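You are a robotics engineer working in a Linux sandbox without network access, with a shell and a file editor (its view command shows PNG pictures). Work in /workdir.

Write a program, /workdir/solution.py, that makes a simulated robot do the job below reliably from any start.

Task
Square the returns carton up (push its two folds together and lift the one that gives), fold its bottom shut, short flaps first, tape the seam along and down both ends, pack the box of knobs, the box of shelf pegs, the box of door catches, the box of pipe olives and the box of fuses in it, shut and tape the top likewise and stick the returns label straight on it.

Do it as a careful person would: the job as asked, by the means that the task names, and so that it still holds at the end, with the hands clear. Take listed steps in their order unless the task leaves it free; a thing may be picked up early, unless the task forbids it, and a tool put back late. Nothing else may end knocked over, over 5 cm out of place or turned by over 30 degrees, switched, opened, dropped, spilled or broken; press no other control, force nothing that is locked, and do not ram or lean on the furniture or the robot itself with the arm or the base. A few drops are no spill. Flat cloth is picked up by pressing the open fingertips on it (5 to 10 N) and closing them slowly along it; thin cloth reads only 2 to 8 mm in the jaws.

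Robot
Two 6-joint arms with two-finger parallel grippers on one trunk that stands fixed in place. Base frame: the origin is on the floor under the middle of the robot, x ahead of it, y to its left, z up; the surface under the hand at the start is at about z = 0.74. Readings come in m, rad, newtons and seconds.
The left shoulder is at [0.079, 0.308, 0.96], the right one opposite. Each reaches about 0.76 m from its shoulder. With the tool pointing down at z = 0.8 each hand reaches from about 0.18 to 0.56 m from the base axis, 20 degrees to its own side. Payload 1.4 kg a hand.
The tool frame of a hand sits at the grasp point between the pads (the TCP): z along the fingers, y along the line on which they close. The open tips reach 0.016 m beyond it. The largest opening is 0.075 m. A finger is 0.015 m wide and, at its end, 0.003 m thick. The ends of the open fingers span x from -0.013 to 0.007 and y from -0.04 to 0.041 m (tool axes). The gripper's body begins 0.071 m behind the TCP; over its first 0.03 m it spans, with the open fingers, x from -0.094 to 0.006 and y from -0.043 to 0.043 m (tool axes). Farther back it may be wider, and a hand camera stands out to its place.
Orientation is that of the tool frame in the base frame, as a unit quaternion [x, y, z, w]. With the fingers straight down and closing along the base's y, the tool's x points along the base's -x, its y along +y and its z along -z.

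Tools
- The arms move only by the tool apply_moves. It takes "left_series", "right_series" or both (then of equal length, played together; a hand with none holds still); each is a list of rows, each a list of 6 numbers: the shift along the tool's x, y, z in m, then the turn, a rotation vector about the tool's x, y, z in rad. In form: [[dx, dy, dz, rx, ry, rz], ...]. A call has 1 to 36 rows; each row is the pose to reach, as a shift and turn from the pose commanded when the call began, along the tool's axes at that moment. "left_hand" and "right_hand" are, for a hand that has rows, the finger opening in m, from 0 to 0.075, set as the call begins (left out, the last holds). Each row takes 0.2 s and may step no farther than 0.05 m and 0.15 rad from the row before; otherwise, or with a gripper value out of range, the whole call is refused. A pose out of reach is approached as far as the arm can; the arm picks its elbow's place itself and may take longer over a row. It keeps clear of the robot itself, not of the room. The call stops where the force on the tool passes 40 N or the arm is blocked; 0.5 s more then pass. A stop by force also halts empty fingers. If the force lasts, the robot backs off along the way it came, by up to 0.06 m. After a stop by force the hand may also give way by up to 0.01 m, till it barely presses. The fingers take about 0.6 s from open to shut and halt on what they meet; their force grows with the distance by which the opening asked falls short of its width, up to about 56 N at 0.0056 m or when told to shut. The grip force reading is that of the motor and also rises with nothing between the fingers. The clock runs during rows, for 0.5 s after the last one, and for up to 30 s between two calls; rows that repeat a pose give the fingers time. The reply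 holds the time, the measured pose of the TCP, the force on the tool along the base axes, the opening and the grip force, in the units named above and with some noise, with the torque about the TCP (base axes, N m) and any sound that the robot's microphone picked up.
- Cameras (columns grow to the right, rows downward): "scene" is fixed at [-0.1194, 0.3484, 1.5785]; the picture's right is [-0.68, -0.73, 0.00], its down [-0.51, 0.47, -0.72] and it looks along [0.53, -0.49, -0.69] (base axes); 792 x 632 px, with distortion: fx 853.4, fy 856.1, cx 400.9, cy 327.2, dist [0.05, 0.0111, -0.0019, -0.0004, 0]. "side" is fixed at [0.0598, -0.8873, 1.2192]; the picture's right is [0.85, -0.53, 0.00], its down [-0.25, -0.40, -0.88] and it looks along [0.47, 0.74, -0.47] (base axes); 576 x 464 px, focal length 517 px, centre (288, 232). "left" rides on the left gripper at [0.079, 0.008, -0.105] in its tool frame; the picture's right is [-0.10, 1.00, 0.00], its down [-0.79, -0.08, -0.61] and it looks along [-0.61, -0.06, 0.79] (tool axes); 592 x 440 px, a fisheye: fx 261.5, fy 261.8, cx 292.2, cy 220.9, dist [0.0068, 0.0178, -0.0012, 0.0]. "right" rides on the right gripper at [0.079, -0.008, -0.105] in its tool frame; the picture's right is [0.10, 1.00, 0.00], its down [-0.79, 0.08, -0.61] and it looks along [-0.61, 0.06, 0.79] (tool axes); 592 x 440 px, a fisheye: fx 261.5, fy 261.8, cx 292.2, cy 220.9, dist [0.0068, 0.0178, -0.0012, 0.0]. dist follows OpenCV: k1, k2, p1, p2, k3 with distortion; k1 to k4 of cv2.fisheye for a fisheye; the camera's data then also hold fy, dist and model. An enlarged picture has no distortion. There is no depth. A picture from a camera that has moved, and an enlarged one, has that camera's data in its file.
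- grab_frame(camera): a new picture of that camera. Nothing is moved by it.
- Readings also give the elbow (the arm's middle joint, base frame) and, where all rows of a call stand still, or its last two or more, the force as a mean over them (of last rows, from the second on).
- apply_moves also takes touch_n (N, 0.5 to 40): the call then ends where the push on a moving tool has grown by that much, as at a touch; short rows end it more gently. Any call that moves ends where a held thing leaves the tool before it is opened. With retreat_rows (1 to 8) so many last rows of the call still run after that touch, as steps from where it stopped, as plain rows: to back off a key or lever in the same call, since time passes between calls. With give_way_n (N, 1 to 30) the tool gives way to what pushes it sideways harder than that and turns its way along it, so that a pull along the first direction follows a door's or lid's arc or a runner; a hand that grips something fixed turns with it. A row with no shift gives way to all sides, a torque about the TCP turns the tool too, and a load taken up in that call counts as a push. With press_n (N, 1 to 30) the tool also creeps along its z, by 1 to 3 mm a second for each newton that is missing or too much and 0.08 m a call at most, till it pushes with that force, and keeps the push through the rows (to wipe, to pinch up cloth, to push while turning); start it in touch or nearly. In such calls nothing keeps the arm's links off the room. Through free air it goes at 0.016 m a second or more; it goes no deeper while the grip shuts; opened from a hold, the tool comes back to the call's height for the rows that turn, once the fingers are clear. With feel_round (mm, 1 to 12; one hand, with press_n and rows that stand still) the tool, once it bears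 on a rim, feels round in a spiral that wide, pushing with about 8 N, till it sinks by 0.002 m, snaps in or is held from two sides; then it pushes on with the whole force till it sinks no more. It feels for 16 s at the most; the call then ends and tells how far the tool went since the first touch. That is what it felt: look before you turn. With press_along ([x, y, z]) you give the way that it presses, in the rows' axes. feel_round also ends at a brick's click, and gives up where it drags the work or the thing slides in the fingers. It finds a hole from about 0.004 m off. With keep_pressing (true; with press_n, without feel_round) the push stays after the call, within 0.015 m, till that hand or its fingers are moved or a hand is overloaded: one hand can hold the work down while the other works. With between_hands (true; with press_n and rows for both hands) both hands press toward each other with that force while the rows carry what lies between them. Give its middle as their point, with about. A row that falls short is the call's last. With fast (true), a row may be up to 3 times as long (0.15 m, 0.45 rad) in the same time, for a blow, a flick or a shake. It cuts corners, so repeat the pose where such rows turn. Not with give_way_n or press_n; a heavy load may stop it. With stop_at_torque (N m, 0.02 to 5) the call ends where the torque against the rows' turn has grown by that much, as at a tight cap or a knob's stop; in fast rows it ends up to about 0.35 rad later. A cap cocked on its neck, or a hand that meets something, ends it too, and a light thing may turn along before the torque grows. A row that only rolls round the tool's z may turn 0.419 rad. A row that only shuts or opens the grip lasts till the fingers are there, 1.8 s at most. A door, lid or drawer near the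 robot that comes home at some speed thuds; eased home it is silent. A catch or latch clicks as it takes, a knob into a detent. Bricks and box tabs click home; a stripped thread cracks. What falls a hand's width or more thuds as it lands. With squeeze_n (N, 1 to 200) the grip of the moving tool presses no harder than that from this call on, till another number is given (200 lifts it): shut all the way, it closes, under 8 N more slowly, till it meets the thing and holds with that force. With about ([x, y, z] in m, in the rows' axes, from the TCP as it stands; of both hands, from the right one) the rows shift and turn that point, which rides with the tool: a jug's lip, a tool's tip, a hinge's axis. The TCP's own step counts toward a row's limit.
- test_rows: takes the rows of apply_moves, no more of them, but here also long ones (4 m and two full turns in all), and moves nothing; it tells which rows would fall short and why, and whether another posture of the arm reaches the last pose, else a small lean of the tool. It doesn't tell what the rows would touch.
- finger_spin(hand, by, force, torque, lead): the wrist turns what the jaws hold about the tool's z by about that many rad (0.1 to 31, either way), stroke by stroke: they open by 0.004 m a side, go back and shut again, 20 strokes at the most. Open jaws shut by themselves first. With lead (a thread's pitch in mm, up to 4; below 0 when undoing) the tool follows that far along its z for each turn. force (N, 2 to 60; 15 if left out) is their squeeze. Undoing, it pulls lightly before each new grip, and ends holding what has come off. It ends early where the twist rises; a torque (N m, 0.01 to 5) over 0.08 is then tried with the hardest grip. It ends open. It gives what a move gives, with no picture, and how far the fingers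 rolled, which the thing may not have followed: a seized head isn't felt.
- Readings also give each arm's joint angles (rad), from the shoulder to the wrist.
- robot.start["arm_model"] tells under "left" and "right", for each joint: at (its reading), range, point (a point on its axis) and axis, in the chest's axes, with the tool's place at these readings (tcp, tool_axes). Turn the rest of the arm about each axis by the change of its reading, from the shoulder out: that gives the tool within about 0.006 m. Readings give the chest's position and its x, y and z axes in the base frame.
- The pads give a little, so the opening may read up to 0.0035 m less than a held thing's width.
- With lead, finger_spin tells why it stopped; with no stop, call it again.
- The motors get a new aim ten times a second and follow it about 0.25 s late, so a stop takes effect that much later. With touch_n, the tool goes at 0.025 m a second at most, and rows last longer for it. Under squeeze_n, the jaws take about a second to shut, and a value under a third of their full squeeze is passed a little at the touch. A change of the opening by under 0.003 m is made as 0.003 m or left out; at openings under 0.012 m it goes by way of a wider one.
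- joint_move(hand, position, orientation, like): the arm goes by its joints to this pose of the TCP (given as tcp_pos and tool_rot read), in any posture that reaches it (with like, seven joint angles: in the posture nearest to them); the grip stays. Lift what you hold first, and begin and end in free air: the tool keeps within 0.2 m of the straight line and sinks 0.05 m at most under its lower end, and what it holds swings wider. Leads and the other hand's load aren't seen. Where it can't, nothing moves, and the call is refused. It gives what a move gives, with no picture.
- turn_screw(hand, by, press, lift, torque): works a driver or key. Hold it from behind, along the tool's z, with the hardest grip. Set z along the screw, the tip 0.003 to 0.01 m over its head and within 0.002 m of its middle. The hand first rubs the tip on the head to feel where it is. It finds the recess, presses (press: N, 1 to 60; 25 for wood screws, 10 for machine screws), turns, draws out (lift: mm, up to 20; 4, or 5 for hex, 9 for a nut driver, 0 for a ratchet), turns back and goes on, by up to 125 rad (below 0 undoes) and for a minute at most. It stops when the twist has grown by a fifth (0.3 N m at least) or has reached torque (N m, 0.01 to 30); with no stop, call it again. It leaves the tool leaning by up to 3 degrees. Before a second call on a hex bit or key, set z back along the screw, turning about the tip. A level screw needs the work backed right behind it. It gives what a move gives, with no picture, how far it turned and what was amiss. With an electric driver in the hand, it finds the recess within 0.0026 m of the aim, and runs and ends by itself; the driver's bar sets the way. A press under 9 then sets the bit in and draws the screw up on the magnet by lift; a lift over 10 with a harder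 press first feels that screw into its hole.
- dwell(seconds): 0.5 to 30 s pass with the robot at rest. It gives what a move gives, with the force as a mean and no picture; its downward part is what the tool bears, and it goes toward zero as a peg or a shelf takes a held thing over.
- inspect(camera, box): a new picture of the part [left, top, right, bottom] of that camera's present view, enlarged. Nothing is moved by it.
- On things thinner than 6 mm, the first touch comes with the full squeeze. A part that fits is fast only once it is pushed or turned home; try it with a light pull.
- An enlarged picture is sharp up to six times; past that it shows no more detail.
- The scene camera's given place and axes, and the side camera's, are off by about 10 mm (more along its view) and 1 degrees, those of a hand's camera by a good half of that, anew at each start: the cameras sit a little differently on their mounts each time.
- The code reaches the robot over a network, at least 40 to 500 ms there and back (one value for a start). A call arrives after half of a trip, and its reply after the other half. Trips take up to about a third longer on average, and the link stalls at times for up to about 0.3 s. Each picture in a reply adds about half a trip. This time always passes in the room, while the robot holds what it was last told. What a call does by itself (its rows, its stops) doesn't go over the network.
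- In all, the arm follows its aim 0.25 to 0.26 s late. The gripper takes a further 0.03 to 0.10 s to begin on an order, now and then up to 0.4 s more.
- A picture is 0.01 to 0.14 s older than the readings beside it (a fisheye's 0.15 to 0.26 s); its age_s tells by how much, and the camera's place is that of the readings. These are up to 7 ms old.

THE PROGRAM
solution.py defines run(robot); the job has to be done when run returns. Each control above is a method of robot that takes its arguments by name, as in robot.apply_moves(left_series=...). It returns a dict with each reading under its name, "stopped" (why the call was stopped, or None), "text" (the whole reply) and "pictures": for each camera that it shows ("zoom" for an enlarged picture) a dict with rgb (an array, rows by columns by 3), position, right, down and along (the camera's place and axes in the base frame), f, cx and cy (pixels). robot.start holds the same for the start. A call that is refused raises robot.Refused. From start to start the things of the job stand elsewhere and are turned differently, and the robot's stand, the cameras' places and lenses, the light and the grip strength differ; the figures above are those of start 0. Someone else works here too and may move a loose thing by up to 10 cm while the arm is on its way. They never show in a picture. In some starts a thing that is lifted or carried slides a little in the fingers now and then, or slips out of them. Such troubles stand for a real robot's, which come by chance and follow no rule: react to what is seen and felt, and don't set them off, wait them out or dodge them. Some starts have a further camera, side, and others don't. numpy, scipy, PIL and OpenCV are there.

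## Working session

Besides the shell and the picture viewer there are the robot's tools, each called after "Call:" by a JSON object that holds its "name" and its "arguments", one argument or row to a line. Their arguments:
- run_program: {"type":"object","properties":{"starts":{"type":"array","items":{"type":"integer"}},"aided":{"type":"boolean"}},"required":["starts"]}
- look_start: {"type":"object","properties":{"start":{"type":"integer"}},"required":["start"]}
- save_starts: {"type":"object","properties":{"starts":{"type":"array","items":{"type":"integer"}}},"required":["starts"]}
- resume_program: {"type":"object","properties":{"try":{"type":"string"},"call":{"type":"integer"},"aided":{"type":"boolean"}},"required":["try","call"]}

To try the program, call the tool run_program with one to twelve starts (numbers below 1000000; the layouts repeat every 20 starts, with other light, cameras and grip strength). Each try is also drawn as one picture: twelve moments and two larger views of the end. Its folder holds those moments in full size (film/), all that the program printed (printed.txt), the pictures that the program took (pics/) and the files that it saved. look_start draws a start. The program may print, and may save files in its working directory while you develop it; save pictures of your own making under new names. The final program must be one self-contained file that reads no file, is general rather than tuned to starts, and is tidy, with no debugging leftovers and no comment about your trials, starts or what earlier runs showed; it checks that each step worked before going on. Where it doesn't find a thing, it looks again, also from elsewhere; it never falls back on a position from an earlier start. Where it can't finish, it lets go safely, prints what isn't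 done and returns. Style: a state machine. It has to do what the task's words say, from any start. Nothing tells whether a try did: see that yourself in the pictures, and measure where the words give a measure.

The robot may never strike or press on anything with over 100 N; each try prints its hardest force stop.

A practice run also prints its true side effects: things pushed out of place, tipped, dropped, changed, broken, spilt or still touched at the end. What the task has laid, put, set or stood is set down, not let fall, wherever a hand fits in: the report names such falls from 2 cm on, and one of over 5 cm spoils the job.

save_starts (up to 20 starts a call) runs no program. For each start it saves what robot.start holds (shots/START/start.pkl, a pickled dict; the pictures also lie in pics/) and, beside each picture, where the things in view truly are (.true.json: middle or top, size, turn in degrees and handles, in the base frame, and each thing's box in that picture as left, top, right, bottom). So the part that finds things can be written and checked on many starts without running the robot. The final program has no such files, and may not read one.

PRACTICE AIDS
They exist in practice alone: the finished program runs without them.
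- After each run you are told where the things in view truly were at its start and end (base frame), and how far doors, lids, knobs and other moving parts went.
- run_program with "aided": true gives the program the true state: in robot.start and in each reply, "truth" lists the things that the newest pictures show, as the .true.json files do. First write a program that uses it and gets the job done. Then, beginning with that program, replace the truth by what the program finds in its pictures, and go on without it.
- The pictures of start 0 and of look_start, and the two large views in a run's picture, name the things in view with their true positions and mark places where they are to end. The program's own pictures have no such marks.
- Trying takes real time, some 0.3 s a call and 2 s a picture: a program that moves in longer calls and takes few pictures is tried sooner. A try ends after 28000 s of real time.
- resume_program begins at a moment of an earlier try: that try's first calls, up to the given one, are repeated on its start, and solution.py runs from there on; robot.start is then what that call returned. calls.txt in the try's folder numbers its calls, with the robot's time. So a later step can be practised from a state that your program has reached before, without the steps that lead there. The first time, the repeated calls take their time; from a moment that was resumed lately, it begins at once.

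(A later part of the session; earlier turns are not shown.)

```bash
cd /workdir; cat src/j_carton.py
```

```text
# ----------------------------------------------------------------------------
# Making up the carton: squaring it, standing it on end, folding its flaps and turning it over.
# ----------------------------------------------------------------------------
BOTTOM_SITES = (0.39, 0.47), (-0.15, -0.1), (-57, -49)
TOP_SITES = (0.448, 0.48), (-0.155, -0.145), (-54, -45)
FOLD_PUSH = 13.5


def standing_carton(site):
    """The open tube on its flaps, at a place on the table."""
    return Carton(site).grounded()


def open_carton(site):
    """The carton with its bottom shut, at a place on the table."""
    return Carton(site).folded(range(4), SHUT).upended().placed(site).grounded()


def hull(T):
    """One block round a carton with its flaps straight."""
    return block(T, LENGTH + 0.03, WIDTH + 0.01, 2 * (HINGE[1] + FLAP))


def fold_fingers(carton, angle, shift, left_lean, left_out, right_out, place, force=0.0, steep=None, off=0.0):
    """Both closed hands at the folds of a lying carton whose corners stand at some angles (degrees).
    Gives for each hand its poses and its push."""
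    u = heading(yaw_of(axis(carton.T, 0)))
    v = np.cross(Z, u)
    foot = origin(carton.wall(3)) * (1, 1, 0) + (TABLE + BOARD) * Z + times(shift, u) + times(place, v)
    left_fold = foot - LENGTH / 2 * u
    right_fold = foot + LENGTH / 2 * u + WIDTH * (times(np.cos(rad(angle)), u) + times(np.sin(rad(angle)), Z))

    def leaning(lean, out):
        return axes(times(np.sin(rad(lean)), u) + times(out, v) - times(np.cos(rad(lean)), Z), x=-v)

    R = leaning(np.interp(angle, (2, 20, 45, 90, 120), (-2, -2, 10, 32, 38)), right_out)
    deep = np.interp(angle, (2, 14, 45, 100), (0.007, 0.012, 0.02, 0.028))
    right = tip_at(right_fold - times(0.003 + 0.2 * deep + off, R[..., 1]) + times(deep, R[..., 2]), R)
    R = leaning(left_lean + (45 - left_lean) * np.interp(angle, (14, 100), (0, 1)), left_out)
    left = tip_at(left_fold - times(0.004 + off, u) + times(np.interp(angle, (45, 70), (0, 0.009)), Z), R)
    down = rad(np.interp(angle, (0, 60, 105), (0, 24.6, 69)) if steep is None else steep)
    push = times(force, -times(np.cos(down), u) - times(np.sin(down), Z))
    stay = (times(-dot(push, u) * np.interp(angle, (20, 45), (0.8, 1)), u)
            - times(np.interp(angle, (20, 60), (8, 0)) * np.minimum(np.divide(force, 4), 1), Z))
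    return {"left": (left, stay), "right": (right, push)}


def flap_pinch(slant, face, place, back=0.0):
    """The tool on a flap's edge, in the flap's frame: slanted in its plane, at a place along it."""
    z = vec(np.sin(slant), 0, -np.cos(slant))
    return pose(vec(place, 0, FLAP - 0.012) - times(back, z), axes(z, y=times(face, Y)))


def flap_pinches(side, slants):
    half = (WIDTH, LENGTH)[side % 2] / 2 - 0.02
    slant, face, share = choices(rad(slants), (1, -1), (0, -0.5, 0.5, 1))
    place = np.where(share == 1, -np.sign(slant), share) * half
    return flap_pinch(slant, face, place), (0.002 * np.abs(slant) + 0.03 * np.abs(place))[:, 0]


def apart(carton, side):
    """A carton's blocks but for one upper flap, and that flap."""
    blocks = carton.blocks()
    flap = blocks.pop(3 * side + 1)
    return blocks, [flap]


def flap_tips(carton, side, angles):
    """Where a fingertip bears on the outside of a flap."""
    return at(carton.flap(side, rad(angles)), (0, -0.004, 0.066))


class Folding(Boxing):
    def choose_site(self, ideal, behind):
        """A place for the carton near the ideal ones (a table of x, y and heading), with some room behind."""
        (front, _), _ = self.table
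        xs, ys, yaws = ideal
        x, y, yaw = choices(xs[0] + np.arange(-0.03, 0.1, 0.005), ys[0] + np.arange(-0.07, 0.07, 0.005), np.arange(-66, -40, 3))
        sites = lying(x, y, TABLE, rad(yaw))
        foot = at(sites, vec(*choices((-1, 1), (-1, 1)), 0)[:, 0] * (LENGTH / 2, WIDTH / 2, 0))
        swing = at(sites, ground((-0.13, 0.13), (-0.1, behind), 0.05, 0.02).reshape(-1, 3))
        fixed = off_blocks(swing, self.blocks((*FIXTURES, "carton", *BOXES))).min(1)
        cost = (np.abs(x - xs[0]) + 0.7 * np.abs(y - np.interp(x, xs, ys)) + 0.002 * np.abs(yaw - np.interp(x, xs, yaws)))[:, 0]
        cost += 5 * np.maximum(front - 0.03 - foot[..., 0].min(1), 0) + 5 * np.maximum(0.015 - fixed, 0)
        site = sites[np.argmin(cost), 0]
        note("site", origin(site).round(3), deg(yaw_of(axis(site, 0))).round(), cost.min().round(3))  # DEV
        return site

    def keep_out(self):
        """Where no box may lie while the carton is squared, stood up and turned over."""
        wall = level(self.carton.wall(3) @ pose(R=rot(X, -SHUT)), TABLE)
        way = between(wall @ pose((0.03, 0.03, 0)), self.bottom_site, np.linspace(0.3, 1, 4))
        return [block(wall @ pose((-LENGTH / 2 - 0.02, 0, 0)), 0.05, 0.07, 0.2), *(block(T, 0.26, 0.19, 0.2) for T in way),
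                block(wall @ pose((LENGTH / 2 + WIDTH + 0.03, -0.05, 0)), 0.1, 0.25, 0.2),
                block(self.bottom_site @ pose((0, 0.02, 0)), 0.28, 0.25, 0.2), block(self.top_site, 0.29, 0.23, 0.2),
                block(self.bottom_site @ pose((0.15, 0, 0)), 0.2, 0.2, 0.2)]

    def plan_squaring(self):
        """How far the carton is shifted, how the fingers lean, and where along the folds they bear."""
        carton, others = self.carton, self.blocks((*FIXTURES, "carton"))
        u = axis(carton.T, 0)
        shifts = np.arange(0, 0.13, 0.02)
        bent = Carton(carton.T, rad(140))
        bent = bent.placed(shifted(bent.T, origin(carton.wall(3)) - origin(bent.wall(3))))
        P = np.concatenate([at(T, vec(*choices(*[np.linspace(-1, 1, 9)] * 2), 0)[:, 0, [0, 2, 1]] * half)
                            for T, half in bent.blocks()[6:9]])
        room = off_blocks(P + times(shifts, u)[:, None], others).min(1)
        shift = shifts[np.argmax(np.minimum(room, 0.02) - 0.01 * np.abs(shifts - 0.02))]
        left_lean, left_out, right_out, place = choices((25, 33, 41), (0.1, 0.3, 0.5), (0.1, 0.25, 0.4, 0.55), (0, -0.025, 0.025))
        angle = np.array([2, 45, 70, 105, 137])
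        fingers = fold_fingers(carton, angle, shift * np.interp(angle, (70, 105), (0, 1)), left_lean, left_out, right_out,
                               place, vec(FOLD_PUSH, 7, 5.5, 5.5, 6))
        before = fold_fingers(carton, angle[:1], 0, left_lean, left_out, right_out, place, off=0.014)
        scores = []
        for hand, (poses, push) in fingers.items():
            poses, push = (v[..., :4 + (hand == "right"), :] for v in (poses.reshape(*poses.shape[:2], 16), push))
            poses = poses.reshape(*poses.shape[:2], 4, 4)
            poses, push = chained(raised(before[hand][0], 0.04), poses), np.insert(push, 0, 0, -2)
            scores.append(self.rate(hand, poses, but=("table", "carton"), gripped=self.room["table"],
                                    wrench=np.concatenate([push, 0 * push], -1)))
        score = np.minimum(np.min(scores, 0), 0.012) - (0.0002 * (left_lean - 25) + 0.004 * (left_out + right_out) + 0.08 * np.abs(place))[:, 0]
        k = best(score + 0.01, "square the carton")
        note("  squaring", shift, left_lean[k], left_out[k], right_out[k], place[k], scores[0][k].round(3), scores[1][k].round(3))  # DEV
        return shift, [v[k, 0] for v in (left_lean, left_out, right_out, place)]

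    def open_out(self):
        """Pushes the flat carton's folds together, lifts the right one, and bends the corners well past square."""
        shift, style = self.plan_squaring()

        def fingers(angle, force=0.0, hands=HANDS, **more):
            angle = np.atleast_1d(angle).astype(float)
            moved = shift * (1 if "steep" in more else np.interp(angle, (70, 105), (0, 1)))
            found = fold_fingers(carton, angle, moved, *style, force, **more)
            return {hand: Path(*found[hand]) for hand in hands}

        carton = self.carton
        self.travel({hand: raised(path.poses[0], 0.05) for hand, path in fingers(2, off=0.014).items()}, dict.fromkeys(HANDS, 0))
        self.confirm_carton()
        carton = self.carton
        self.move({hand: raised(path.poses, vec(0.03, 0.005)) for hand, path in fingers(2, off=0.014).items()})
        self.settle(*HANDS)
        self.move({hand: raised(path.poses, -0.002) for hand, path in fingers(2, off=0.01).items()}, speed=0.05)
        self.move(fingers(2, 3), speed=0.05)
        push = FOLD_PUSH + min(self.tries[self.state], 2)
        for angles in (vec(2), np.linspace(4, 45, 22), np.linspace(48, 105, 20)):
            self.move(fingers(angles, np.minimum(push, 5 / np.sin(rad(np.minimum(angles, 65))))), speed=0.05, turn=0.4)
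            for hand in HANDS:
                if norm(self.off_course(hand)) > 0.06:
                    raise Trouble(f"the {hand} finger has lost its fold")
        left, u = self.arms["left"].now, axis(carton.T, 0)
        self.move({"left": chained(shifted(left, 0.02 * (Z - u)), shifted(left, 0.14 * Z - 0.1 * u))})
        self.overbend(lambda angles, force: fingers(angles, force, ["right"], steep=75), 105, 137)
        return shifted(carton.wall(3), shift * u)

    def overbend(self, finger, start, most):
        self.move(finger(np.arange(start, most + 1, 4), 6), speed=0.05, hold=10)
        angles = np.arange(most, 84, -4)
        self.move(finger(angles, np.interp(angles, (90, most), (0, 6))), speed=0.06)
        self.move({"right": shifted(self.arms["right"].goal, 0.05 * Z + 0.03 * axis(self.carton.T, 0))})

    def bend_further(self):
        """Bends a tube that has sprung back too far past square once more."""
        carton, (_, style) = self.carton, self.plan_squaring()
        start = deg(carton.corner)

        def finger(angles, force, off=0.0):
            return {"right": Path(*fold_fingers(carton, np.atleast_1d(angles), 0, *style, force, 75, off)["right"])}

        self.approach("right", hovering(finger(start, 0, 0.012)["right"].poses, 0.05), 0)
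        self.move(finger(start, 0, 0.012))
        self.overbend(finger, start, 141)
        return carton.wall(3)

    def lying_tube(self, wall, corner):
        tube = Carton(self.carton.T, corner)
        return tube.placed(shifted(tube.T, origin(wall) - origin(tube.wall(3))))

    def square(self):
        wall = self.open_out() if self.carton.corner < rad(45) else self.bend_further()
        shapes = [self.lying_tube(wall, corner) for corner in (rad(85), rad(65), FLAT)]
        self.eyes.expect(shapes[0], carton_doubt(0.012, 0.06, 0.08))
        self.stand_back()
        self.watch(shapes=shapes)
        if self.carton.corner < rad(78):
            raise Trouble("the carton isn't square")

    def tipping(self, tilt, low, high):
        """The lying tube's poses as it is tipped onto its far end by some angles (degrees) and carried to the site."""
        edge = vec(0, -WIDTH / 2 - BOARD, -HINGE[1] - FLAP)
        start = lying(*at(self.carton.T, edge)[:2], TABLE, yaw_of(axis(self.carton.T, 0)))
        s = np.clip((tilt - low) / (high - low), 0, 1)
        foot = raised(between(start, self.site @ pose(edge * Y), s), np.interp(s, (0, 0.2, 0.8, 1), (0, 0.015, 0.015, 0)))
        return foot @ pose(R=rot(X, rad(90 - tilt))) @ pose(-edge)

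    def stand(self):
        """Stands the tube on its top flaps, by its uppermost bottom flap. That is pinched for the middle part
        of the way; before and after, it lies loosely between the fingers."""
        def hands(grip, tilt, low, high):
            flap = inv(self.carton.T) @ self.carton.flap(1, self.carton.flaps[1, 1])
            turned, placed = (self.tipping(t, low, high) @ flap @ grip for t in (np.clip(tilt, low, high), tilt))
            return pose(origin(placed), turned[..., :3, :3])

        grips, cost = flap_pinches(1, np.arange(-60, 61, 10))
        plans = []
        for hand, low, high in [(hand, low, high) for hand in HANDS for low in (15, 28) for high in (70, 80)]:
            room = 1
            for tilt in (0, low, (low + high) / 2, high, 90):
                poses = hands(grips, np.array([tilt], float), low, high)
                solid, flap = apart(self.carton.placed(self.tipping(tilt, low, high)), 1)
                poses = chained(backed(poses, 0.045), poses) if tilt in (0, 90) else poses
                room = np.minimum(room, self.rate(hand, poses, 0.04, ["carton"], solid, gripped=flap))
            score = np.minimum(room, 0.015) - 1.5 * cost + 0.0001 * (high - low)
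            plans.append((score.max(), hand, grips[np.argmax(score), 0], low, high))
        _, hand, grip, low, high = plans[best(np.array([plan[0] for plan in plans]), "stand the carton up")]
        note("  stand", hand, low, high, origin(grip).round(3), axis(grip, 2).round(2))  # DEV

        def poses(*tilts):
            return hands(grip, np.hstack(tilts).astype(float), low, high)

        tilts = np.linspace(0, 90, 7)
        self.approach(hand, chained(backed(poses(0), 0.05), poses(tilts)), 0.06,
                      sweep=[hull(T) for T in self.tipping(tilts, low, high)])
        self.confirm_carton()
        self.move({hand: chained(backed(poses(0), 0.03), poses(0))}, speed=0.08)
        self.move({hand: poses(3)}, speed=0.03, grip={hand: 0.022})
        self.move({hand: poses(np.linspace(3, low, 6))}, speed=0.06, grip={hand: 0}, squeeze_n=10)
        self.pinch(hand)
        self.arms[hand].take(CARTON_WEIGHT, at(inv(poses(low)[0]), origin(self.tipping(low, low, high))))
        self.move({hand: poses(np.linspace(low, high, 11)[1:-1])}, turn=0.5)
        self.arms[hand].let_go()
        self.move({hand: poses(high)}, speed=0.04)
        self.move({hand: poses(np.linspace(high, 90, 6))}, speed=0.06, grip={hand: 0.024})
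        self.move({hand: backed(poses(90), 0.045)}, speed=0.06, grip={hand: 0.06})
        shapes = [Carton(self.tipping(90, low, high), self.carton.corner), self.carton]
        self.eyes.expect(shapes[0], carton_doubt(0.012, 0.08, 0.06, dict.fromkeys(LONG, 0.1)))
        self.stand_back()
        self.watch(shapes=shapes)
        if not self.on_end():
            raise Trouble("the carton hasn't stayed on end")

    def on_end(self):
        return axis(self.carton.T, 2)[2] > 0.9

    def pinch(self, hand):
        self.grip({hand: 0}, squeeze_n=40)
        if not 0.0009 < self.arms[hand].width < 0.008:
            raise Trouble(f"the {hand} hand has missed the flap")

    def plan_pinch(self, side, cartons, why):
        """The hand and the grip that can follow a flap through some states of the carton."""
        grips, cost = flap_pinches(side, np.arange(-90, 91, 10))
        plans = []
        for hand in HANDS:
            room = 1
            for carton in cartons:
                poses = carton.flap(side, carton.flaps[1, side]) @ grips
                solid, flap = apart(carton, side)
                poses, width = (chained(backed(poses, 0.045), poses), 0.04) if carton is cartons[0] else (poses, 0)
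                room = np.minimum(room, self.rate(hand, poses, width, ["carton"], solid + self.load(), gripped=flap))
            score = np.minimum(room, 0.015) - cost
            plans.append((score.max() + 0.006, hand, grips[np.argmax(score), 0]))
        plan = max(plans, key=lambda plan: plan[0])
        note("  pinch", why, side, plan[1], round(plan[0], 4), origin(plan[2]).round(3), axis(plan[2], 2).round(2))  # DEV
        return plan

    def take_flap(self, hand, side, grip, later, sweep=()):
        """Pinches a flap, with the other arm clear of the poses that are to follow."""
        def pinching():
            return self.carton.flap(side, self.carton.flaps[1, side]) @ grip

        self.approach(hand, chained(backed(pinching(), 0.045), later), 0.05, sweep=sweep)
        self.confirm_carton()
        self.move({hand: chained(backed(pinching(), 0.03), pinching())}, speed=0.08)
        self.pinch(hand)

    def centre(self):
        """Draws the carton to the site by a long flap, unless it is there."""
        def at_site(share=1.0):
            return self.carton.placed(between(self.carton.T, raised(self.site, origin(self.carton.T)[2] - TABLE), share))

        for _ in range(3):
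            distance, angle = gap(self.carton.T, at_site().T)
            if max(distance, 0.15 * angle) < (0.012 if self.tries[self.state] else 0.028):
                return
            plans = [(*self.plan_pinch(side, [self.carton, at_site(0.5), at_site()], "centre"), side) for side in LONG]
            _, hand, grip, side = plans[best(np.array([plan[0] for plan in plans]), "draw the carton into place")]
            self.take_flap(hand, side, grip, at_site().flap(side, self.carton.flaps[1, side]) @ grip, at_site().blocks())
            way = np.array([at_site(s).flap(side, self.carton.flaps[1, side]) @ grip for s in np.linspace(0, 1, 6)])
            self.move({hand: way}, speed=0.06, turn=0.4, hold=1)
            self.move({hand: backed(way[-1], 0.045)}, speed=0.06, grip={hand: 0.05})
            self.eyes.expect(at_site(), carton_doubt(0.01, 0.06, 0.04, {side: 0.1}))
            self.watch()

    def crease(self, side):
        """Pinches a flap and turns it in, so that its crease gives."""
        start = self.carton.flaps[1, side]
        for angle in rad([[45], [58, 45]][side % 2]):
            score, hand, grip = self.plan_pinch(side, [self.carton.folded([side], a) for a in np.linspace(start, angle, 3)], "crease")
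            if score > 0.004:
                break
        best(np.array([score]), "fold a flap")
        rest, (down, twist) = 0.43 * angle, [(4, 0.3), (5, 0.45)][side % 2]
        self.take_flap(hand, side, grip, self.carton.flap(side, np.linspace(start, angle, 3)) @ grip)
        hinge = axis(self.carton.hinge(side), 0)
        poses = self.carton.flap(side, np.linspace(self.carton.flaps[1, side], angle, 12)[1:]) @ grip
        self.move({hand: Path(poses, -down * Z, NOWHERE, -twist * hinge)}, speed=0.05, turn=0.45, hold=3)
        loose = self.carton.flap(side, rest) @ grip
        self.move({hand: loose}, speed=0.06, grip={hand: 0.05})
        self.move({hand: backed(loose, 0.045)})
        self.eyes.expect(self.carton.folded([side], rest), carton_doubt(0.008, 0.06, 0.05, {side: 0.15}))
        self.watch()

    def plan_push(self, sides, angles):
        """For each hand, the tool axes with which its fingertip can push its flap through some angles."""
        carton, found = self.carton, {}
        R = aimed(*choices(rad(np.arange(-180, 180, 20)), rad(np.arange(10, 61, 10)), rad(np.arange(-180, 180, 30))))
        for hand, side in sides.items():
            poses = tip_at(flap_tips(carton, side, angles), R)
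            room = self.rate(hand, backed(poses[:, :1], 0.05))
            for i, angle in enumerate(angles):
                bent = carton.folded(sides.values(), rad(angle + 8)).blocks()
                room = np.minimum(room, self.rate(hand, poses[:, i:i + 1], but=["carton"], touched=bent + self.load()))
            score = np.minimum(room, 0.015) + 0.004 * np.minimum(R[:, 0, :, 2] @ axis(carton.wall(side), 1), 0.5)
            keep = np.argsort(-score)[:120:2]
            arm = self.arms[hand]
            found[hand] = R[keep, 0], score[keep], arm.balls(arm.linkage.inverse(poses[keep])[0], 0)
        (left, left_score, (P, radii)), (right, right_score, other) = found["left"], found["right"]
        room = np.array([off_balls(middles, radii, *other).min(-1) for middles in P])
        score = np.minimum(np.minimum.outer(left_score, right_score), room - 0.006) + 0.2 * np.add.outer(left_score, right_score)
        i, j = np.unravel_index(np.argmax(score), score.shape)
        return score[i, j], {"left": left[i], "right": right[j]}

    def push_pair(self, pair, most, rest):
        """Pushes two opposite flaps in together, to some angle (degrees), and lets them spring back."""
        start = deg(min(self.carton.flaps[1, side] for side in pair)) - 12
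        sides = dict(zip(HANDS, sorted(pair, key=lambda side: -origin(self.carton.wall(side))[1])))
        score, R = self.plan_push(sides, np.linspace(start, min(most, 135), 4))
        best(np.array([score + 0.004]), "push two flaps in")

        def fingers(angles, force=0.0):
            return {hand: Path(tip_at(flap_tips(self.carton, side, angles), R[hand]),
                               times(force, axis(self.carton.flap(side, rad(angles)), 1))) for hand, side in sides.items()}

        def reached():
            tips = [at(inv(self.carton.hinge(side)) @ self.arms[hand].now, TIP) for hand, side in sides.items()]
            note("    tips", [(round(deg(math.atan2(y, z)) + 3.5), round(math.hypot(y, z), 3)) for _, y, z in tips])  # DEV
            return min(deg(math.atan2(y, z)) for _, y, z in tips) + 3.5

        self.travel({hand: backed(path.poses[0], 0.045) for hand, path in fingers(vec(start)).items()}, dict.fromkeys(HANDS, 0))
        self.confirm_carton()
        self.move(fingers(vec(start)))
        aim, angle, force = start, start, 4.0
        for _ in range(12):
            before, angle = angle, reached()
            if angle > most - 4 or (aim == most and most - 9 < angle < before + 2):
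                break
            force = np.clip(force + 10 * rad(aim - angle - 4), 3, 10)
            angles = np.linspace(max(angle, aim - 10), min(most, angle + 30), 7)[1:]
            self.move(fingers(angles, force), speed=0.09)
            aim = angles[-1]
        self.move(fingers(vec(aim), force), hold=6)
        reached()  # DEV
        back = np.linspace(aim, rest - 25, 12)
        self.move(fingers(back, np.interp(back, (rest, aim), (0, 2))))
        self.move({hand: hovering(self.arms[hand].goal, 0.05) for hand in HANDS}, speed=0.15)
        self.eyes.expect(self.carton.folded(pair, rad(rest)), carton_doubt(0.008, 0.06, 0.05, dict.fromkeys(pair, 0.1)))
        self.stand_back()
        self.watch()

    def least(self, pair):
        return deg(min(self.carton.flaps[1, side] for side in pair))

    def fold_short(self):
        """Folds the short flaps so far past shut that they stay level."""
        self.centre()
        for side in SHORT:
            if self.least([side]) < 12:
                self.crease(side)
        for most in (152, 162):
            if self.least(SHORT) < 84:
                self.push_pair(SHORT, most, 0.59 * most)
        if self.least(SHORT) < 80:
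            raise Trouble("the short flaps don't stay down")

    def fold_long(self):
        """Folds the long flaps so far that one hand can hold both down."""
        self.centre()
        for side in LONG:
            if self.least([side]) < 12:
                self.crease(side)
        if self.least(LONG) < 44:
            self.push_pair(LONG, 92, 52)
        if self.least(LONG) < 40:
            raise Trouble("the long flaps don't stay folded")

    def turn_over(self):
        """Lifts the carton between two fingertips that lie below its middle, so that it swings round,
        carries it to the site and rolls it down onto its taped bottom."""
        carton = self.carton
        pivot = level(carton.T @ pose((0, -0.033, -0.032)), origin(carton.T)[2] - 0.032)
        up = pivot @ pose(vec(0, (0, 0.015, 0.035, 0.05), (0, 0.025, 0.045, 0.068)))
        arc = rad([-12, 0, 12, 24, 36, 46, 54])
        down = self.top_site @ pose(vec(0, 0.14 * np.sin(arc) - 0.087, 0.14 * np.cos(arc)))
        over = between(up[-1], level(down[0], origin(up[-1])[2]), vec(0.33, 0.66, 1))
        R = aimed(*choices(rad(np.arange(-180, 180, 15)), rad(np.arange(20, 81, 10)), rad(np.arange(-180, 180, 30))))

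        def fingers(hand, R, lines, force=0.0, off=0.0):
            out = axis(lines, 0) * (1 if hand == "right" else -1)
            return tip_at(origin(lines) + out * (LENGTH / 2 + BOARD - 0.001 + off), R), -force * out + 0.55 * (force > 2) * Z

        chosen = {}
        for hand in HANDS:
            room = self.rate(hand, fingers(hand, R, chained(up[0], down[-1]), off=0.03)[0], but=["carton"])
            for line in (up[:1], up[-1:], over[-1:], down[-1:]):
                poses, push = fingers(hand, R, line, 9)
                room = np.minimum(room, self.rate(hand, poses, but=["carton"], touched=[block(line[0], LENGTH + BOARD, 0.3, 0.3)],
                                                  wrench=np.hstack([push, 0 * push])))
            score = np.minimum(room, 0.012) + 0.01 * R[:, 0, :, 2] @ unit(push[0])
            chosen[hand] = R[best(np.where(room > 0, score, -1), "turn the carton over"), 0]

        def both(lines, force=0.0, off=0.0):
            return {hand: Path(*fingers(hand, chosen[hand], lines.reshape(-1, 4, 4), force, off)) for hand in HANDS}

        self.travel({hand: path.poses[0] for hand, path in both(up[0], off=0.03).items()}, dict.fromkeys(HANDS, 0))
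        self.confirm_carton()
        up = level(self.carton.T, origin(carton.T)[2]) @ inv(level(carton.T, origin(carton.T)[2])) @ up
        self.move(both(up[0], off=0.01))
        self.settle(*HANDS)
        self.move(both(up[0]), speed=0.05)
        self.move(both(up[0], 9), speed=0.05)
        self.move(both(up[1:], 9), speed=0.04, hold=4)
        self.move(both(over, 9), speed=0.06)
        self.move(both(down, 9), speed=0.04)
        self.move(both(down[-1], off=0.03), speed=0.06)
        upright = self.carton.upended().placed(self.top_site).grounded()
        tipped = [upright.placed(self.top_site @ pose(R=rot(X, k * SHUT))).grounded() for k in (1, -1)]
        self.eyes.expect(upright, carton_doubt(0.012, 0.06, 0.01, dict.fromkeys(range(4), 0.07)))
        self.stand_back()
        self.watch(shapes=[upright, *tipped, carton.upended()])
```

```bash
cd /workdir; cat src/g_bench.py src/i_boxes.py
```

```text
# ----------------------------------------------------------------------------
# What all steps share: looking, making way, picking up and putting down.
# ----------------------------------------------------------------------------
class Moved(Trouble):
    """A thing is not where it was when the step was planned."""


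def best(score, why, least=0.0):
    """The index of the best of some choices, if that is good enough."""
    k = int(np.argmax(score))
    note(f"  plan {why}: {score[k]:.4f} ({int((score > least).sum())} of {len(score)})")  # DEV
    if score[k] < least:
        raise Trouble(f"the arms can't {why}")
    return k


def hovering(T, by=0.06):
    """A tool drawn off its work, half up and half back."""
    return shifted(T, times(by, unit(Z - axis(T, 2))))


def over(T, by):
    """The same, but in the plane of the jaws."""
    up = Z - times(axis(T, 1) @ Z, axis(T, 1))
    return shifted(T, times(by, unit(up - axis(T, 2))))


def gazes(target, distances):
    """Tool poses from which a hand's camera has a point in plain sight, beside the fingers."""
    azimuth, height, roll, far = choices(rad(np.arange(0, 360, 20)), rad([28, 42, 56, 70, 84]),
                                         rad(np.arange(0, 360, 30)), distances)
    ray = aimed(azimuth, math.pi / 2 - height, roll)
    return pose(target - times(far, ray[..., 2]), ray @ rot(X, rad(-22))) @ inv(HAND_CAMERA)


class Bench(Motion):
    """The robot at its bench, and what it knows of the things there."""

    def __init__(self, robot):
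        super().__init__(robot)
        self.things = {}
        self.holding = {}

    @property
    def carton(self):
        return self.eyes.carton

    def whim(self, shape):
        """A little chance for the scores of some choices, so that a step that failed is tried another way."""
        tries = self.tries[self.state]
        return 0.002 * min(tries, 3) * np.random.default_rng(tries).random(shape)

    def enter(self, name, thing):
        """Notes where a thing lies."""
        self.things[name] = thing
        self.room[name] = thing.bounds()

    def screens(self, *but):
        """What may hide a thing from a camera."""
        return self.blocks((*FIXTURES, "card", "unseen", *but))

    def swept(self, hand, poses, width=0.0):
        """The balls of an arm in all of some poses."""
        middles, radii = self.arms[hand].balls(self.arms[hand].linkage.inverse(poses.reshape(-1, 4, 4))[0], width)
        return middles.reshape(-1, 3), np.tile(radii, len(middles))

    def vantage(self, hand, target, other, distances=(0.3, 0.38, 0.46), worth=None, solid=()):
        """A pose near the present one from which to look at a point, clear of the other arm's balls.
        Where there is none, the hand's parking pose."""
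        arm = self.arms[hand]
        poses = gazes(target, distances)
        room = self.rate(hand, poses, arm.width, solid=solid, held=arm.held, other=other)
        poses, room = poses[room > 0.01, 0], room[room > 0.01]
        if not len(poses):
            return PARKED[hand]
        Q = arm.linkage.inverse(poses)[0]
        score = 60 * np.minimum(room, 0.03) - 0.5 * joint_distance(Q, arm.joints) + 0.8 * axis(poses, 2) @ -Z
        score += 3 * np.minimum(SIDE[hand] * (origin(poses)[:, 1] - target[1]), 0.2)
        return poses[np.argmax(score + (worth(Q, poses) if worth else 0))]

    def approach(self, hand, poses, width=None, margin=0.025, sweep=()):
        """Takes a hand to the first of some poses. Before that, the other arm gets out of the way of all
        of them, and of the blocks that the work will sweep through."""
        arm, idle, poses = self.arms[hand], self.arms[OTHER[hand]], poses.reshape(-1, 4, 4)
        widest, sweep = max(arm.width, width or 0), [(T, half + 0.02) for T, half in sweep]
        way = self.way(hand, poses[0], widest, None, margin / 2)
        middles, radii = self.swept(hand, poses if way is None else chained(arm.linkage.forward(way[::-3]), poses), widest)
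        if gaps_of(idle.balls(), [*self.blocks(FIXTURES), *sweep], other=(middles, radii + 0.015)) < 0.01:
            aside = self.vantage(idle.hand, origin(self.carton.T), (middles, radii + 0.02), solid=sweep)
            blocked = self.ways({idle.hand: aside}, {idle.hand: idle.width}, margin) is None
            self.travel(PARKED if blocked else {idle.hand: aside})
        self.travel({hand: poses[0]}, None if width is None else {hand: width}, margin)

    def face(self, hand, point, normal, least):
        """Takes a hand's camera in front of a surface, near enough to its normal (a cosine) if it can."""
        self.travel({hand: self.vantage(hand, point, self.arms[OTHER[hand]].balls(), (0.22, 0.28, 0.36), lambda Q, T: (
            10 * np.minimum(unit(origin(T @ HAND_CAMERA) - point) @ normal, least)))})

    def stand_back(self, hands=HANDS):
        """Takes hands to where they see the carton."""
        target, goals = origin(self.carton.T), {}
        for hand in hands:
            other = OTHER[hand]
            balls = self.swept(other, goals[other], OPEN) if other in goals else self.arms[other].balls()
            goals[hand] = self.vantage(hand, target, balls)
        self.travel(goals)

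    def views(self, P, hands=HANDS):
        """New views of some points, from the fixed cameras and from the hands that face them."""
        views = [self.eyes.take(name, P) for name in self.eyes.fixed]
        for arm in map(self.arms.get, hands):
            rays = unit(at(inv(arm.linkage.camera(arm.joints)), P))
            if np.mean((rays[:, 2] > 0.55) & (rays[:, 1] < 0.3)) > 0.15:
                views.append(self.eyes.take(arm.hand))
        return views

    def watch(self, hands=HANDS, shapes=None):
        """Looks at the carton. Where it isn't as expected, searches for it, also in other shapes."""
        views, others = self.views(corners(self.carton.blocks()), hands), self.screens("carton")
        fit = self.eyes.fit(views, others)
        self.show("watch", views, fit)  # DEV
        if fit.share < 0.55:
            views = [self.eyes.take(name) for name in self.eyes.fixed] + [view for view in views if view.camera in HANDS]
            fit = self.seek(views, others, shapes or [self.carton], fit)
        fit = self.unfold(views, others, fit)
        if fit.share < 0.5 or fit.count < 40:
            raise Trouble("the carton isn't seen")
        self.eyes.believe(fit)
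        self.views_seen = views

    def seek(self, views, others, shapes, fit):
        """The best fit of the carton in any of some shapes, anywhere near."""
        loose = carton_doubt(0.01, 0.06, 0.05, dict.fromkeys(range(4), 0.15), height=0.003)
        known = self.eyes.carton, self.eyes.cov.copy()
        for shape in shapes:
            for guess in search(views[-3:], shape, 0.14, rad(np.arange(-36, 37, 4)), 3):
                self.eyes.expect(guess, loose)
                trial = self.eyes.fit(views, others, starts=(16, 4))
                if trial.evidence > fit.evidence + 10:
                    fit, known = trial, (guess, self.eyes.cov.copy())
        self.eyes.carton, self.eyes.cov = known
        self.show("seek", views, fit)  # DEV
        return fit

    def unfold(self, views, others, fit):
        """A better fit, where one of the upper flaps stands otherwise than it was thought to."""
        met, carton = np.concatenate(fit.met), fit.thing
        for side in range(4):
            own = met[fit.part == 3 * side + 1]
            if len(own) < 6 or np.mean(own > 0.3) > 0.45:
                continue
            angles = rad(np.arange(-20, 116, 4))
            scores = [sum(evidence(Outline(view, carton.folded([side], angle), others).met(1.5)) for view in views)
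                      for angle in angles]
            carton = carton.folded([side], angles[int(np.argmax(scores))])
        if max(abs(angle - fit.thing.flaps[key]) for key, angle in carton.flaps.items()) < rad(6):
            return fit
        known = self.eyes.carton, self.eyes.cov.copy()
        self.eyes.expect(carton, carton_doubt(0.004, 0.03, 0.03, dict.fromkeys(range(4), 0.06), height=0.002))
        trial = self.eyes.fit(views, others, starts=(8, 1))
        self.show("unfold", views, trial)  # DEV
        if trial.evidence > fit.evidence + 5:
            return trial
        self.eyes.carton, self.eyes.cov = known
        return fit

    def confirm_carton(self, hands=HANDS):
        """Looks at the carton once more before touching it."""
        before = self.carton.T
        self.eyes.loosen(carton_doubt(0.003, 0.015, 0.005))
        self.watch(hands)
        distance, angle = gap(before, self.carton.T)
        if distance > 0.02 or angle > 0.15:
            raise Moved("the carton has moved")

    def find(self, name):
        """Searches the table for a thing, from one place after another."""
        thing = self.things[name]
        middle = at(thing.T, thing.heart)
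        self.room.pop(name, None)
        for reach, offset in ((0.15, None), (0.2, NOWHERE), (0.7, 0.15 * Y), (0.7, -0.15 * Y)):
            if offset is not None:
                hand = "left" if middle[1] + offset[1] > -0.1 else "right"
                self.travel({hand: self.vantage(hand, middle + offset, self.arms[OTHER[hand]].balls())})
            views = [self.eyes.take(camera) for camera in (*self.eyes.fixed, *HANDS)]
            spans = [np.clip(middle[i] + vec(-reach, reach), *limits) for i, limits in enumerate(self.table)]
            found = self.eyes.locate(thing, views, *spans, self.screens())
            self.show("find " + name, views, self.eyes.last)  # DEV
            if found:
                return self.enter(name, found)
        self.room[name] = thing.bounds()
        raise Trouble(f"the {name} can't be found")

    def confirm(self, name, hand):
        """Looks at a thing from close by, before it is touched or after it has been put down."""
        thing = self.things[name]
        views = self.views(corners(thing.bounds()), [hand])
        fit = self.eyes.refine(thing, views, doubt(0.005, 0.1), self.screens(name), starts=(30, 4, 1))
        self.show("confirm " + name, views, fit)  # DEV
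        if fit.share > 0.38 and fit.count >= 12:
            self.enter(name, fit.thing.placed(level(fit.thing.T, origin(thing.T)[2])))
        else:
            self.find(name)
        distance, angle = gap(thing.T, self.things[name].T)
        return distance < 0.02 and angle < 0.3

    def grasp(self, hand, name, grip, opening, skew=0.0):
        """Grips a thing with the tool at a pose in the thing's frame; a skewed grip turns it into line."""
        def place():
            return self.things[name].T @ pose(R=rot(Z, skew)) @ grip

        self.approach(hand, chained(over(place(), 0.07), place()), opening)
        if not self.confirm(name, hand):
            raise Moved(f"the {name} has moved")
        thing, arm = self.things[name], self.arms[hand]
        self.move({hand: over(place(), 0.04)})
        self.settle(hand)
        self.move({hand: place()}, speed=0.07)
        self.settle(hand)
        if norm(self.off_course(hand)) > 0.008:
            self.move({hand: over(place(), 0.05)})
            raise Trouble(f"the {hand} hand doesn't get down round the {name}")
        self.grip({hand: 0}, squeeze_n=thing.squeeze)
        across, size = np.abs(axis(grip, 1)), 2 * thing.bounds()[0][1]
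        if not size[np.argmax(across)] - 0.008 < arm.width < across @ size + 0.008:
            raise Trouble(f"the {hand} hand has missed the {name}")
        balls = thing.balls()
        arm.take(thing.weight, at(inv(grip), thing.middle), np.column_stack([at(inv(grip), balls[:, :3]), balls[:, 3]]))
        self.holding[hand] = name, grip, arm.width
        del self.room[name]

    def pick(self, hand, name, grip, opening, skew=0.0):
        self.grasp(hand, name, grip, opening, skew)
        self.move({hand: over(self.arms[hand].goal, 0.05)})
        self.check_hold(hand)

    def check_hold(self, hand):
        name, _, width = self.holding[hand]
        if self.arms[hand].width < width - 0.008:
            raise Slipped(f"the {name} has left the {hand} hand")

    def release(self, hand, place, opening):
        """Opens the hand where the thing that it holds has come to rest."""
        name = self.holding.pop(hand)[0]
        self.arms[hand].let_go()
        self.grip({hand: opening})
        self.enter(name, self.things[name].placed(place))

    def put(self, hand, place, opening):
        """Carries what a hand holds to a place on the table and leaves it there."""
        T = place @ self.holding[hand][1]
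        self.approach(hand, chained(over(T, 0.05), T), margin=0.018)
        self.check_hold(hand)
        self.move({hand: chained(raised(T, 0.02), raised(T, 0.008))})
        self.leave(hand, place, opening)

    def leave(self, hand, place, opening):
        name, grip, _ = self.holding[hand]
        self.move({hand: raised(place @ grip, -0.003)}, speed=0.04)
        self.release(hand, place, opening)
        self.move({hand: over(place @ grip, vec(0.03, 0.07))}, speed=0.15, hold=1)
        self.confirm(name, hand)

    def free_places(self, thing, places, margin, but=(), also=()):
        """At which of some places a thing stands on the table, with a margin to everything else."""
        P = at(places[:, None], spread(thing.placed(pose()).bounds()))
        foot = P[:, -25:]
        on = np.all([(foot[..., i] > low + 0.005) & (foot[..., i] < high - 0.005) for i, (low, high) in enumerate(self.table)], (0, 2))
        on[on] = off_blocks(P[on], [*self.blocks((*FIXTURES, *but)), *also]).min(1) > margin
        return on


# ----------------------------------------------------------------------------
# The small boxes: out of the way first, into the carton later.
# ----------------------------------------------------------------------------
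ANY_LEAN, UPRIGHT = rad([0, 15, 28, 37, 44, 50, 55]), rad([0, 6, 12])
BITE = 0.018

# Three boxes go side by side and two on top of them, all in the middle of the carton, where the short
# flaps don't reach. For each: its place across the carton, the box under it, and the hand's lean off the wall.
STOWAGE = {"knobs": (0.051, None, rad(12)), "shelf pegs": (-0.003, None, 0.0), "door catches": (-0.054, None, rad(-13)),
           "pipe olives": (0.044, "knobs", rad(7)), "fuses": (-0.046, "door catches", rad(-8))}


def box_grips(box, leans, lengthwise=False, skews=(0,), stretch=(0,)):
    """Tool poses in a box's frame, the skews that they are taken with, and the opening for them.
    A stretched grip takes the box nearer to its top and to the end that faces the hand."""
    yaw, lean, roll, skew, stretch = choices(vec(0, math.pi) + lengthwise * SHUT, leans, (0, math.pi), skews, stretch)
    keep = (((lean > 0) | (roll == 0)) & ((lean > 0.7) | (stretch == 0)))[:, 0]
    back = stretch * (box.size[int(lengthwise)] / 2 - 0.012)
    p = times(box.size[2] / 2 - BITE + 0.006 * stretch + TIP[2] * np.cos(lean), Z) - times(back, heading(yaw))
    return pose(p, aimed(yaw, lean, roll))[keep], skew[keep], min(OPEN, box.size[1 - lengthwise] + 0.026)


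def lean_of(T):
    return np.arccos(np.clip(-T[..., 2, 2], -1, 1))


class Boxing(Surveying):
    def rate_grips(self, hand, name, poses, opening, but=(), solid=()):
        """How well a hand can come down on a box in each of some poses."""
        return self.rate(hand, chained(hovering(poses, 0.06), poses), opening, ("table", name, *but), solid,
                         touched=self.room["table"])

    def ways_to_pick(self, hand, name, leans, plain=False):
        """The best few ways for a hand to take a box, as (score, grip, opening, skew)."""
        box, ways = self.things[name], []
        for lengthwise in (False, True)[:1 if plain or box.size[0] > 0.066 else 2]:
            grips, skews, opening = box_grips(box, leans, lengthwise, rad([0, -12, 12] + [-24, 24] * (not lengthwise)), (0, 0.5, 1))
            room = self.rate_grips(hand, name, box.T @ pose(R=rot(Z, skews)) @ grips, opening)
            cost = lean_of(grips) + 3 * np.abs(skews) + 3 * lengthwise + 60 * norm(origin(grips)[..., :2])
            score = np.minimum(room, 0.012) - 0.003 * cost[:, 0] + self.whim(len(room))
            ways += [(score[k], grips[k, 0], opening, skews[k, 0]) for k in np.flatnonzero(room > 0.001)]
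        return sorted(ways, key=lambda way: -way[0])

    def reach_of(self, hand, name, places, leans, **room):
        """How well a hand could take a box from each of some places."""
        grips, _, opening = box_grips(self.things[name], leans)
        poses = (places[:, None, None] @ grips).reshape(-1, 1, 4, 4)
        return self.rate_grips(hand, name, poses, opening, **room).reshape(len(places), len(grips)).max(1)

    def spots(self, name, margin, but, also=()):
        """Free places on the table for a box."""
        box, ((front, _), (right, left)) = self.things[name], self.table
        x, y, yaw = choices(np.arange(front + 0.03, 0.7, 0.02), np.arange(max(right, -0.6), left, 0.02), rad(np.arange(0, 180, 30)))
        places = lying(x, y, origin(box.T)[2], yaw)[:, 0]
        gun = [(T, half + 0.04) for T, half in self.room[GUN]]
        places = places[self.free_places(box, places, margin, but, [*also, *gun])]
        return np.random.default_rng(0).permutation(places)[:900]

    def ranks(self, name, places, **room):
        """For a box at each of some places: 3 if the right hand can take it upright, 2 if it can by leaning,
        1 if only the left hand can, else 0."""
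        ranks = np.zeros(len(places))
        for rank, hand, leans in ((3, "right", UPRIGHT[:2]), (2, "right", ANY_LEAN[1:]), (1, "left", ANY_LEAN)):
            left = np.flatnonzero(ranks == 0)
            ranks[left[self.reach_of(hand, name, places[left], leans, **room) > 0.004]] = rank
        return ranks

    def plan_shuttle(self, name, places, worth):
        """The best way to take a box to one of some places with one hand, as (score, hand, way, place)."""
        places, worth = places[worth > 0], worth[worth > 0] - 0.01 * gap(places[worth > 0], self.things[name].T)[0]
        places, worth = np.concatenate([places, places @ pose(R=rot(Z, math.pi))]), np.tile(worth, 2)
        plans = [(-1, None, None, None)]
        for hand in HANDS * bool(len(places)):
            for way in self.ways_to_pick(hand, name, ANY_LEAN)[:8]:
                room = self.rate_grips(hand, name, (places @ way[1])[:, None], way[2])
                score = np.where(room > 0.003, way[0] + np.minimum(room, 0.015) + worth + 0.1, -1)
                plans.append((score.max(), hand, way, places[np.argmax(score)]))
        return max(plans, key=lambda plan: plan[0])

    def shuttle(self, name, plan):
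        _, hand, (_, grip, opening, skew), place = plan
        note(f"  shuttle {name} by {hand} lean {deg(lean_of(grip)):.0f} skew {deg(skew):.0f} to", origin(place).round(3), deg(yaw_of(axis(place, 0))).round())  # DEV
        self.pick(hand, name, grip, opening, skew)
        self.put(hand, place, opening)

    def loose_boxes(self):
        return [name for name in BOXES if name in self.room]

    def make_room(self, zone, opened, but=()):
        """Moves the boxes out of some blocks, to where they can be taken while the open carton stands as given."""
        def in_the_way(name):
            later = self.ranks(name, self.things[name].T[None], but=["carton", *BOXES], solid=opened.blocks())
            return off_blocks(spread(self.room[name]), zone).min() < 0.004 or not later[0]

        for _ in range(2 * len(BOXES)):
            waiting = [name for name in self.loose_boxes() if name not in but and in_the_way(name)]
            if not waiting:
                return
            for margin, name in [(margin, name) for margin in (0.028, 0.016) for name in waiting]:
                places = self.spots(name, margin, [name], zone)
                ranks = self.ranks(name, places, but=["carton"], solid=opened.blocks())
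                plan = self.plan_shuttle(name, places, 0.01 * ranks)
                if plan[0] > 0:
                    self.shuttle(name, plan)
                    break
            else:
                zone = zone + [block(self.things[name].T, 0.28, 0.28, 0.2) for name in waiting]
        raise Trouble(f"there is no way to move the {waiting[0]} aside")

    def slot(self, name):
        """Where a box is to lie, in the carton's frame."""
        across, under, _ = STOWAGE[name]
        floor = BOARD / 2 - HINGE[0] + (BOXES[under][0][2] if under else 0)
        return pose((0, across, floor + BOXES[name][0][2] / 2))

    def load(self):
        """The blocks of the boxes that are in the carton."""
        return [block(self.carton.T @ T, *BOXES[name][0]) for name, T in self.packed.items()]

    def lowering(self, name, grip):
        """Tool poses from over the flaps down to a box's place, for the box lying either way round."""
        across, _, lean = STOWAGE[name]
        size, slot = self.things[name].size, self.slot(name)
        half, pitch = choices((0, math.pi), np.linspace(-0.21, 0.21, 8 - 1))
        sink = np.array([0, 0.55, 0.8, 1])
        lift = (size[1] * abs(math.sin(lean)) + size[0] * np.abs(np.sin(pitch))) / 2
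        top = HINGE[1] + FLAP + size[2] / 2 + 0.022
        p = vec(0, np.interp(sink, (0, 0.55, 1), (0.3, 0.6, 1)) * across, top + sink * (origin(slot)[2] + lift - top))
        R = rot(X, lean * np.interp(sink, (0, 0.55, 1), (0, 0.45, 1))) @ rot(Y, pitch) @ rot(Z, half)
        return self.carton.T @ pose(p, R) @ grip, np.abs(pitch[:, 0])

    def plan_packing(self, name, ways):
        """The best of some ways to take a box such that the right hand can set it in the carton, or None."""
        plans = []
        for way in ways:
            poses, pitch = self.lowering(name, way[1])
            room = self.rate("right", poses, self.things[name].size[1], gripped=self.carton.blocks(), but=["carton"])
            score = np.where(room > -0.008, way[0] + np.minimum(room, 0.005) - 0.03 * pitch + 0.1, -1)
            plans.append((score.max(), way, int(np.argmax(score)), room[np.argmax(score)]))
        plan = max(plans, key=lambda plan: plan[0], default=(-1,))
        note("  packing", name, round(plan[0], 4), plan[2:])  # DEV
        return plan[1:3] if plan[0] > 0 else None

    def relay(self, name):
        """Brings a box to where the right hand can take it upright, or at least take it at all."""
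        places = self.spots(name, 0.025, [name], [(T, half + 0.02) for T, half in self.room["carton"]])
        ranks = self.ranks(name, places)
        near = norm(origin(places) - SHOULDER["right"])
        within_reach = bool(self.ways_to_pick("right", name, ANY_LEAN))
        plan = self.plan_shuttle(name, places, (ranks > 1 + within_reach) * (0.03 * ranks - 0.05 * np.abs(near - 0.46)))
        if plan[0] > 0:
            self.shuttle(name, plan)
        else:
            self.make_room([block(self.things[name].T, 0.28, 0.28, 0.2)], self.carton, [name])

    def pack(self, name):
        """Sets one box in its place in the carton."""
        for relays in range(4):
            plan = self.plan_packing(name, self.ways_to_pick("right", name, UPRIGHT, plain=True))
            if plan is not None:
                break
            if relays == 3:
                raise Trouble(f"the right hand can't pack the {name}")
            self.relay(name)
        (_, grip, opening, skew), k = plan
        self.pick("right", name, grip, opening, skew)
        self.approach("right", self.lowering(name, grip)[0][k], margin=0.018)
        self.confirm_carton()
        self.check_hold("right")
        poses, width = self.lowering(name, grip)[0][k], self.things[name].size[1]
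        self.move({"right": chained(poses[:3], between(poses[2], poses[3], 0.6))})
        self.settle("right")
        self.move({"right": raised(poses[3], -0.003)}, speed=0.04, hold=1)
        short = origin(self.arms["right"].now)[2] - origin(poses[3])[2]
        note(f"  {name} short by {short:.4f}")  # DEV
        if short > 0.016:
            self.move({"right": poses[::-1]})
            raise Trouble(f"the {name} has met something in the carton")
        self.release("right", self.carton.T @ self.slot(name), width + 0.007)
        del self.room[name]
        self.packed[name] = self.slot(name)
        self.move({"right": chained(backed(poses[3], 0.025), poses[1::-1])})
        self.check_packed(name)

    def check_packed(self, name):
        """Looks into the carton for a box."""
        box = self.things[name].placed(self.carton.T @ self.packed.pop(name))
        hiding = [*self.carton.blocks(), *self.load()]
        self.face("right", origin(box.T), Z, 0.97)
        view = self.eyes.take("right")
        P = at(self.carton.T, ground((-0.11, 0.11), (-0.08, 0.08), origin(self.slot(name))[2] + box.size[2] / 2, 0.004))
        shown = mosaic([view], P, box.colour, hiding)[0].sum() * 0.004 ** 2 / (box.size[0] * box.size[1])
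        fit = self.eyes.refine(box, [view], doubt(0.005, 0.08, 0.003, 0.03), hiding, starts=(16, 1))
        self.show(f"packed {name} shown {shown:.2f}", [view], fit)  # DEV
        if shown < 0.1:
            self.find(name)
            raise Slipped(f"the {name} isn't in the carton")
        self.packed[name] = inv(self.carton.T) @ (fit.thing.T if fit.share > 0.4 else box.T)
```

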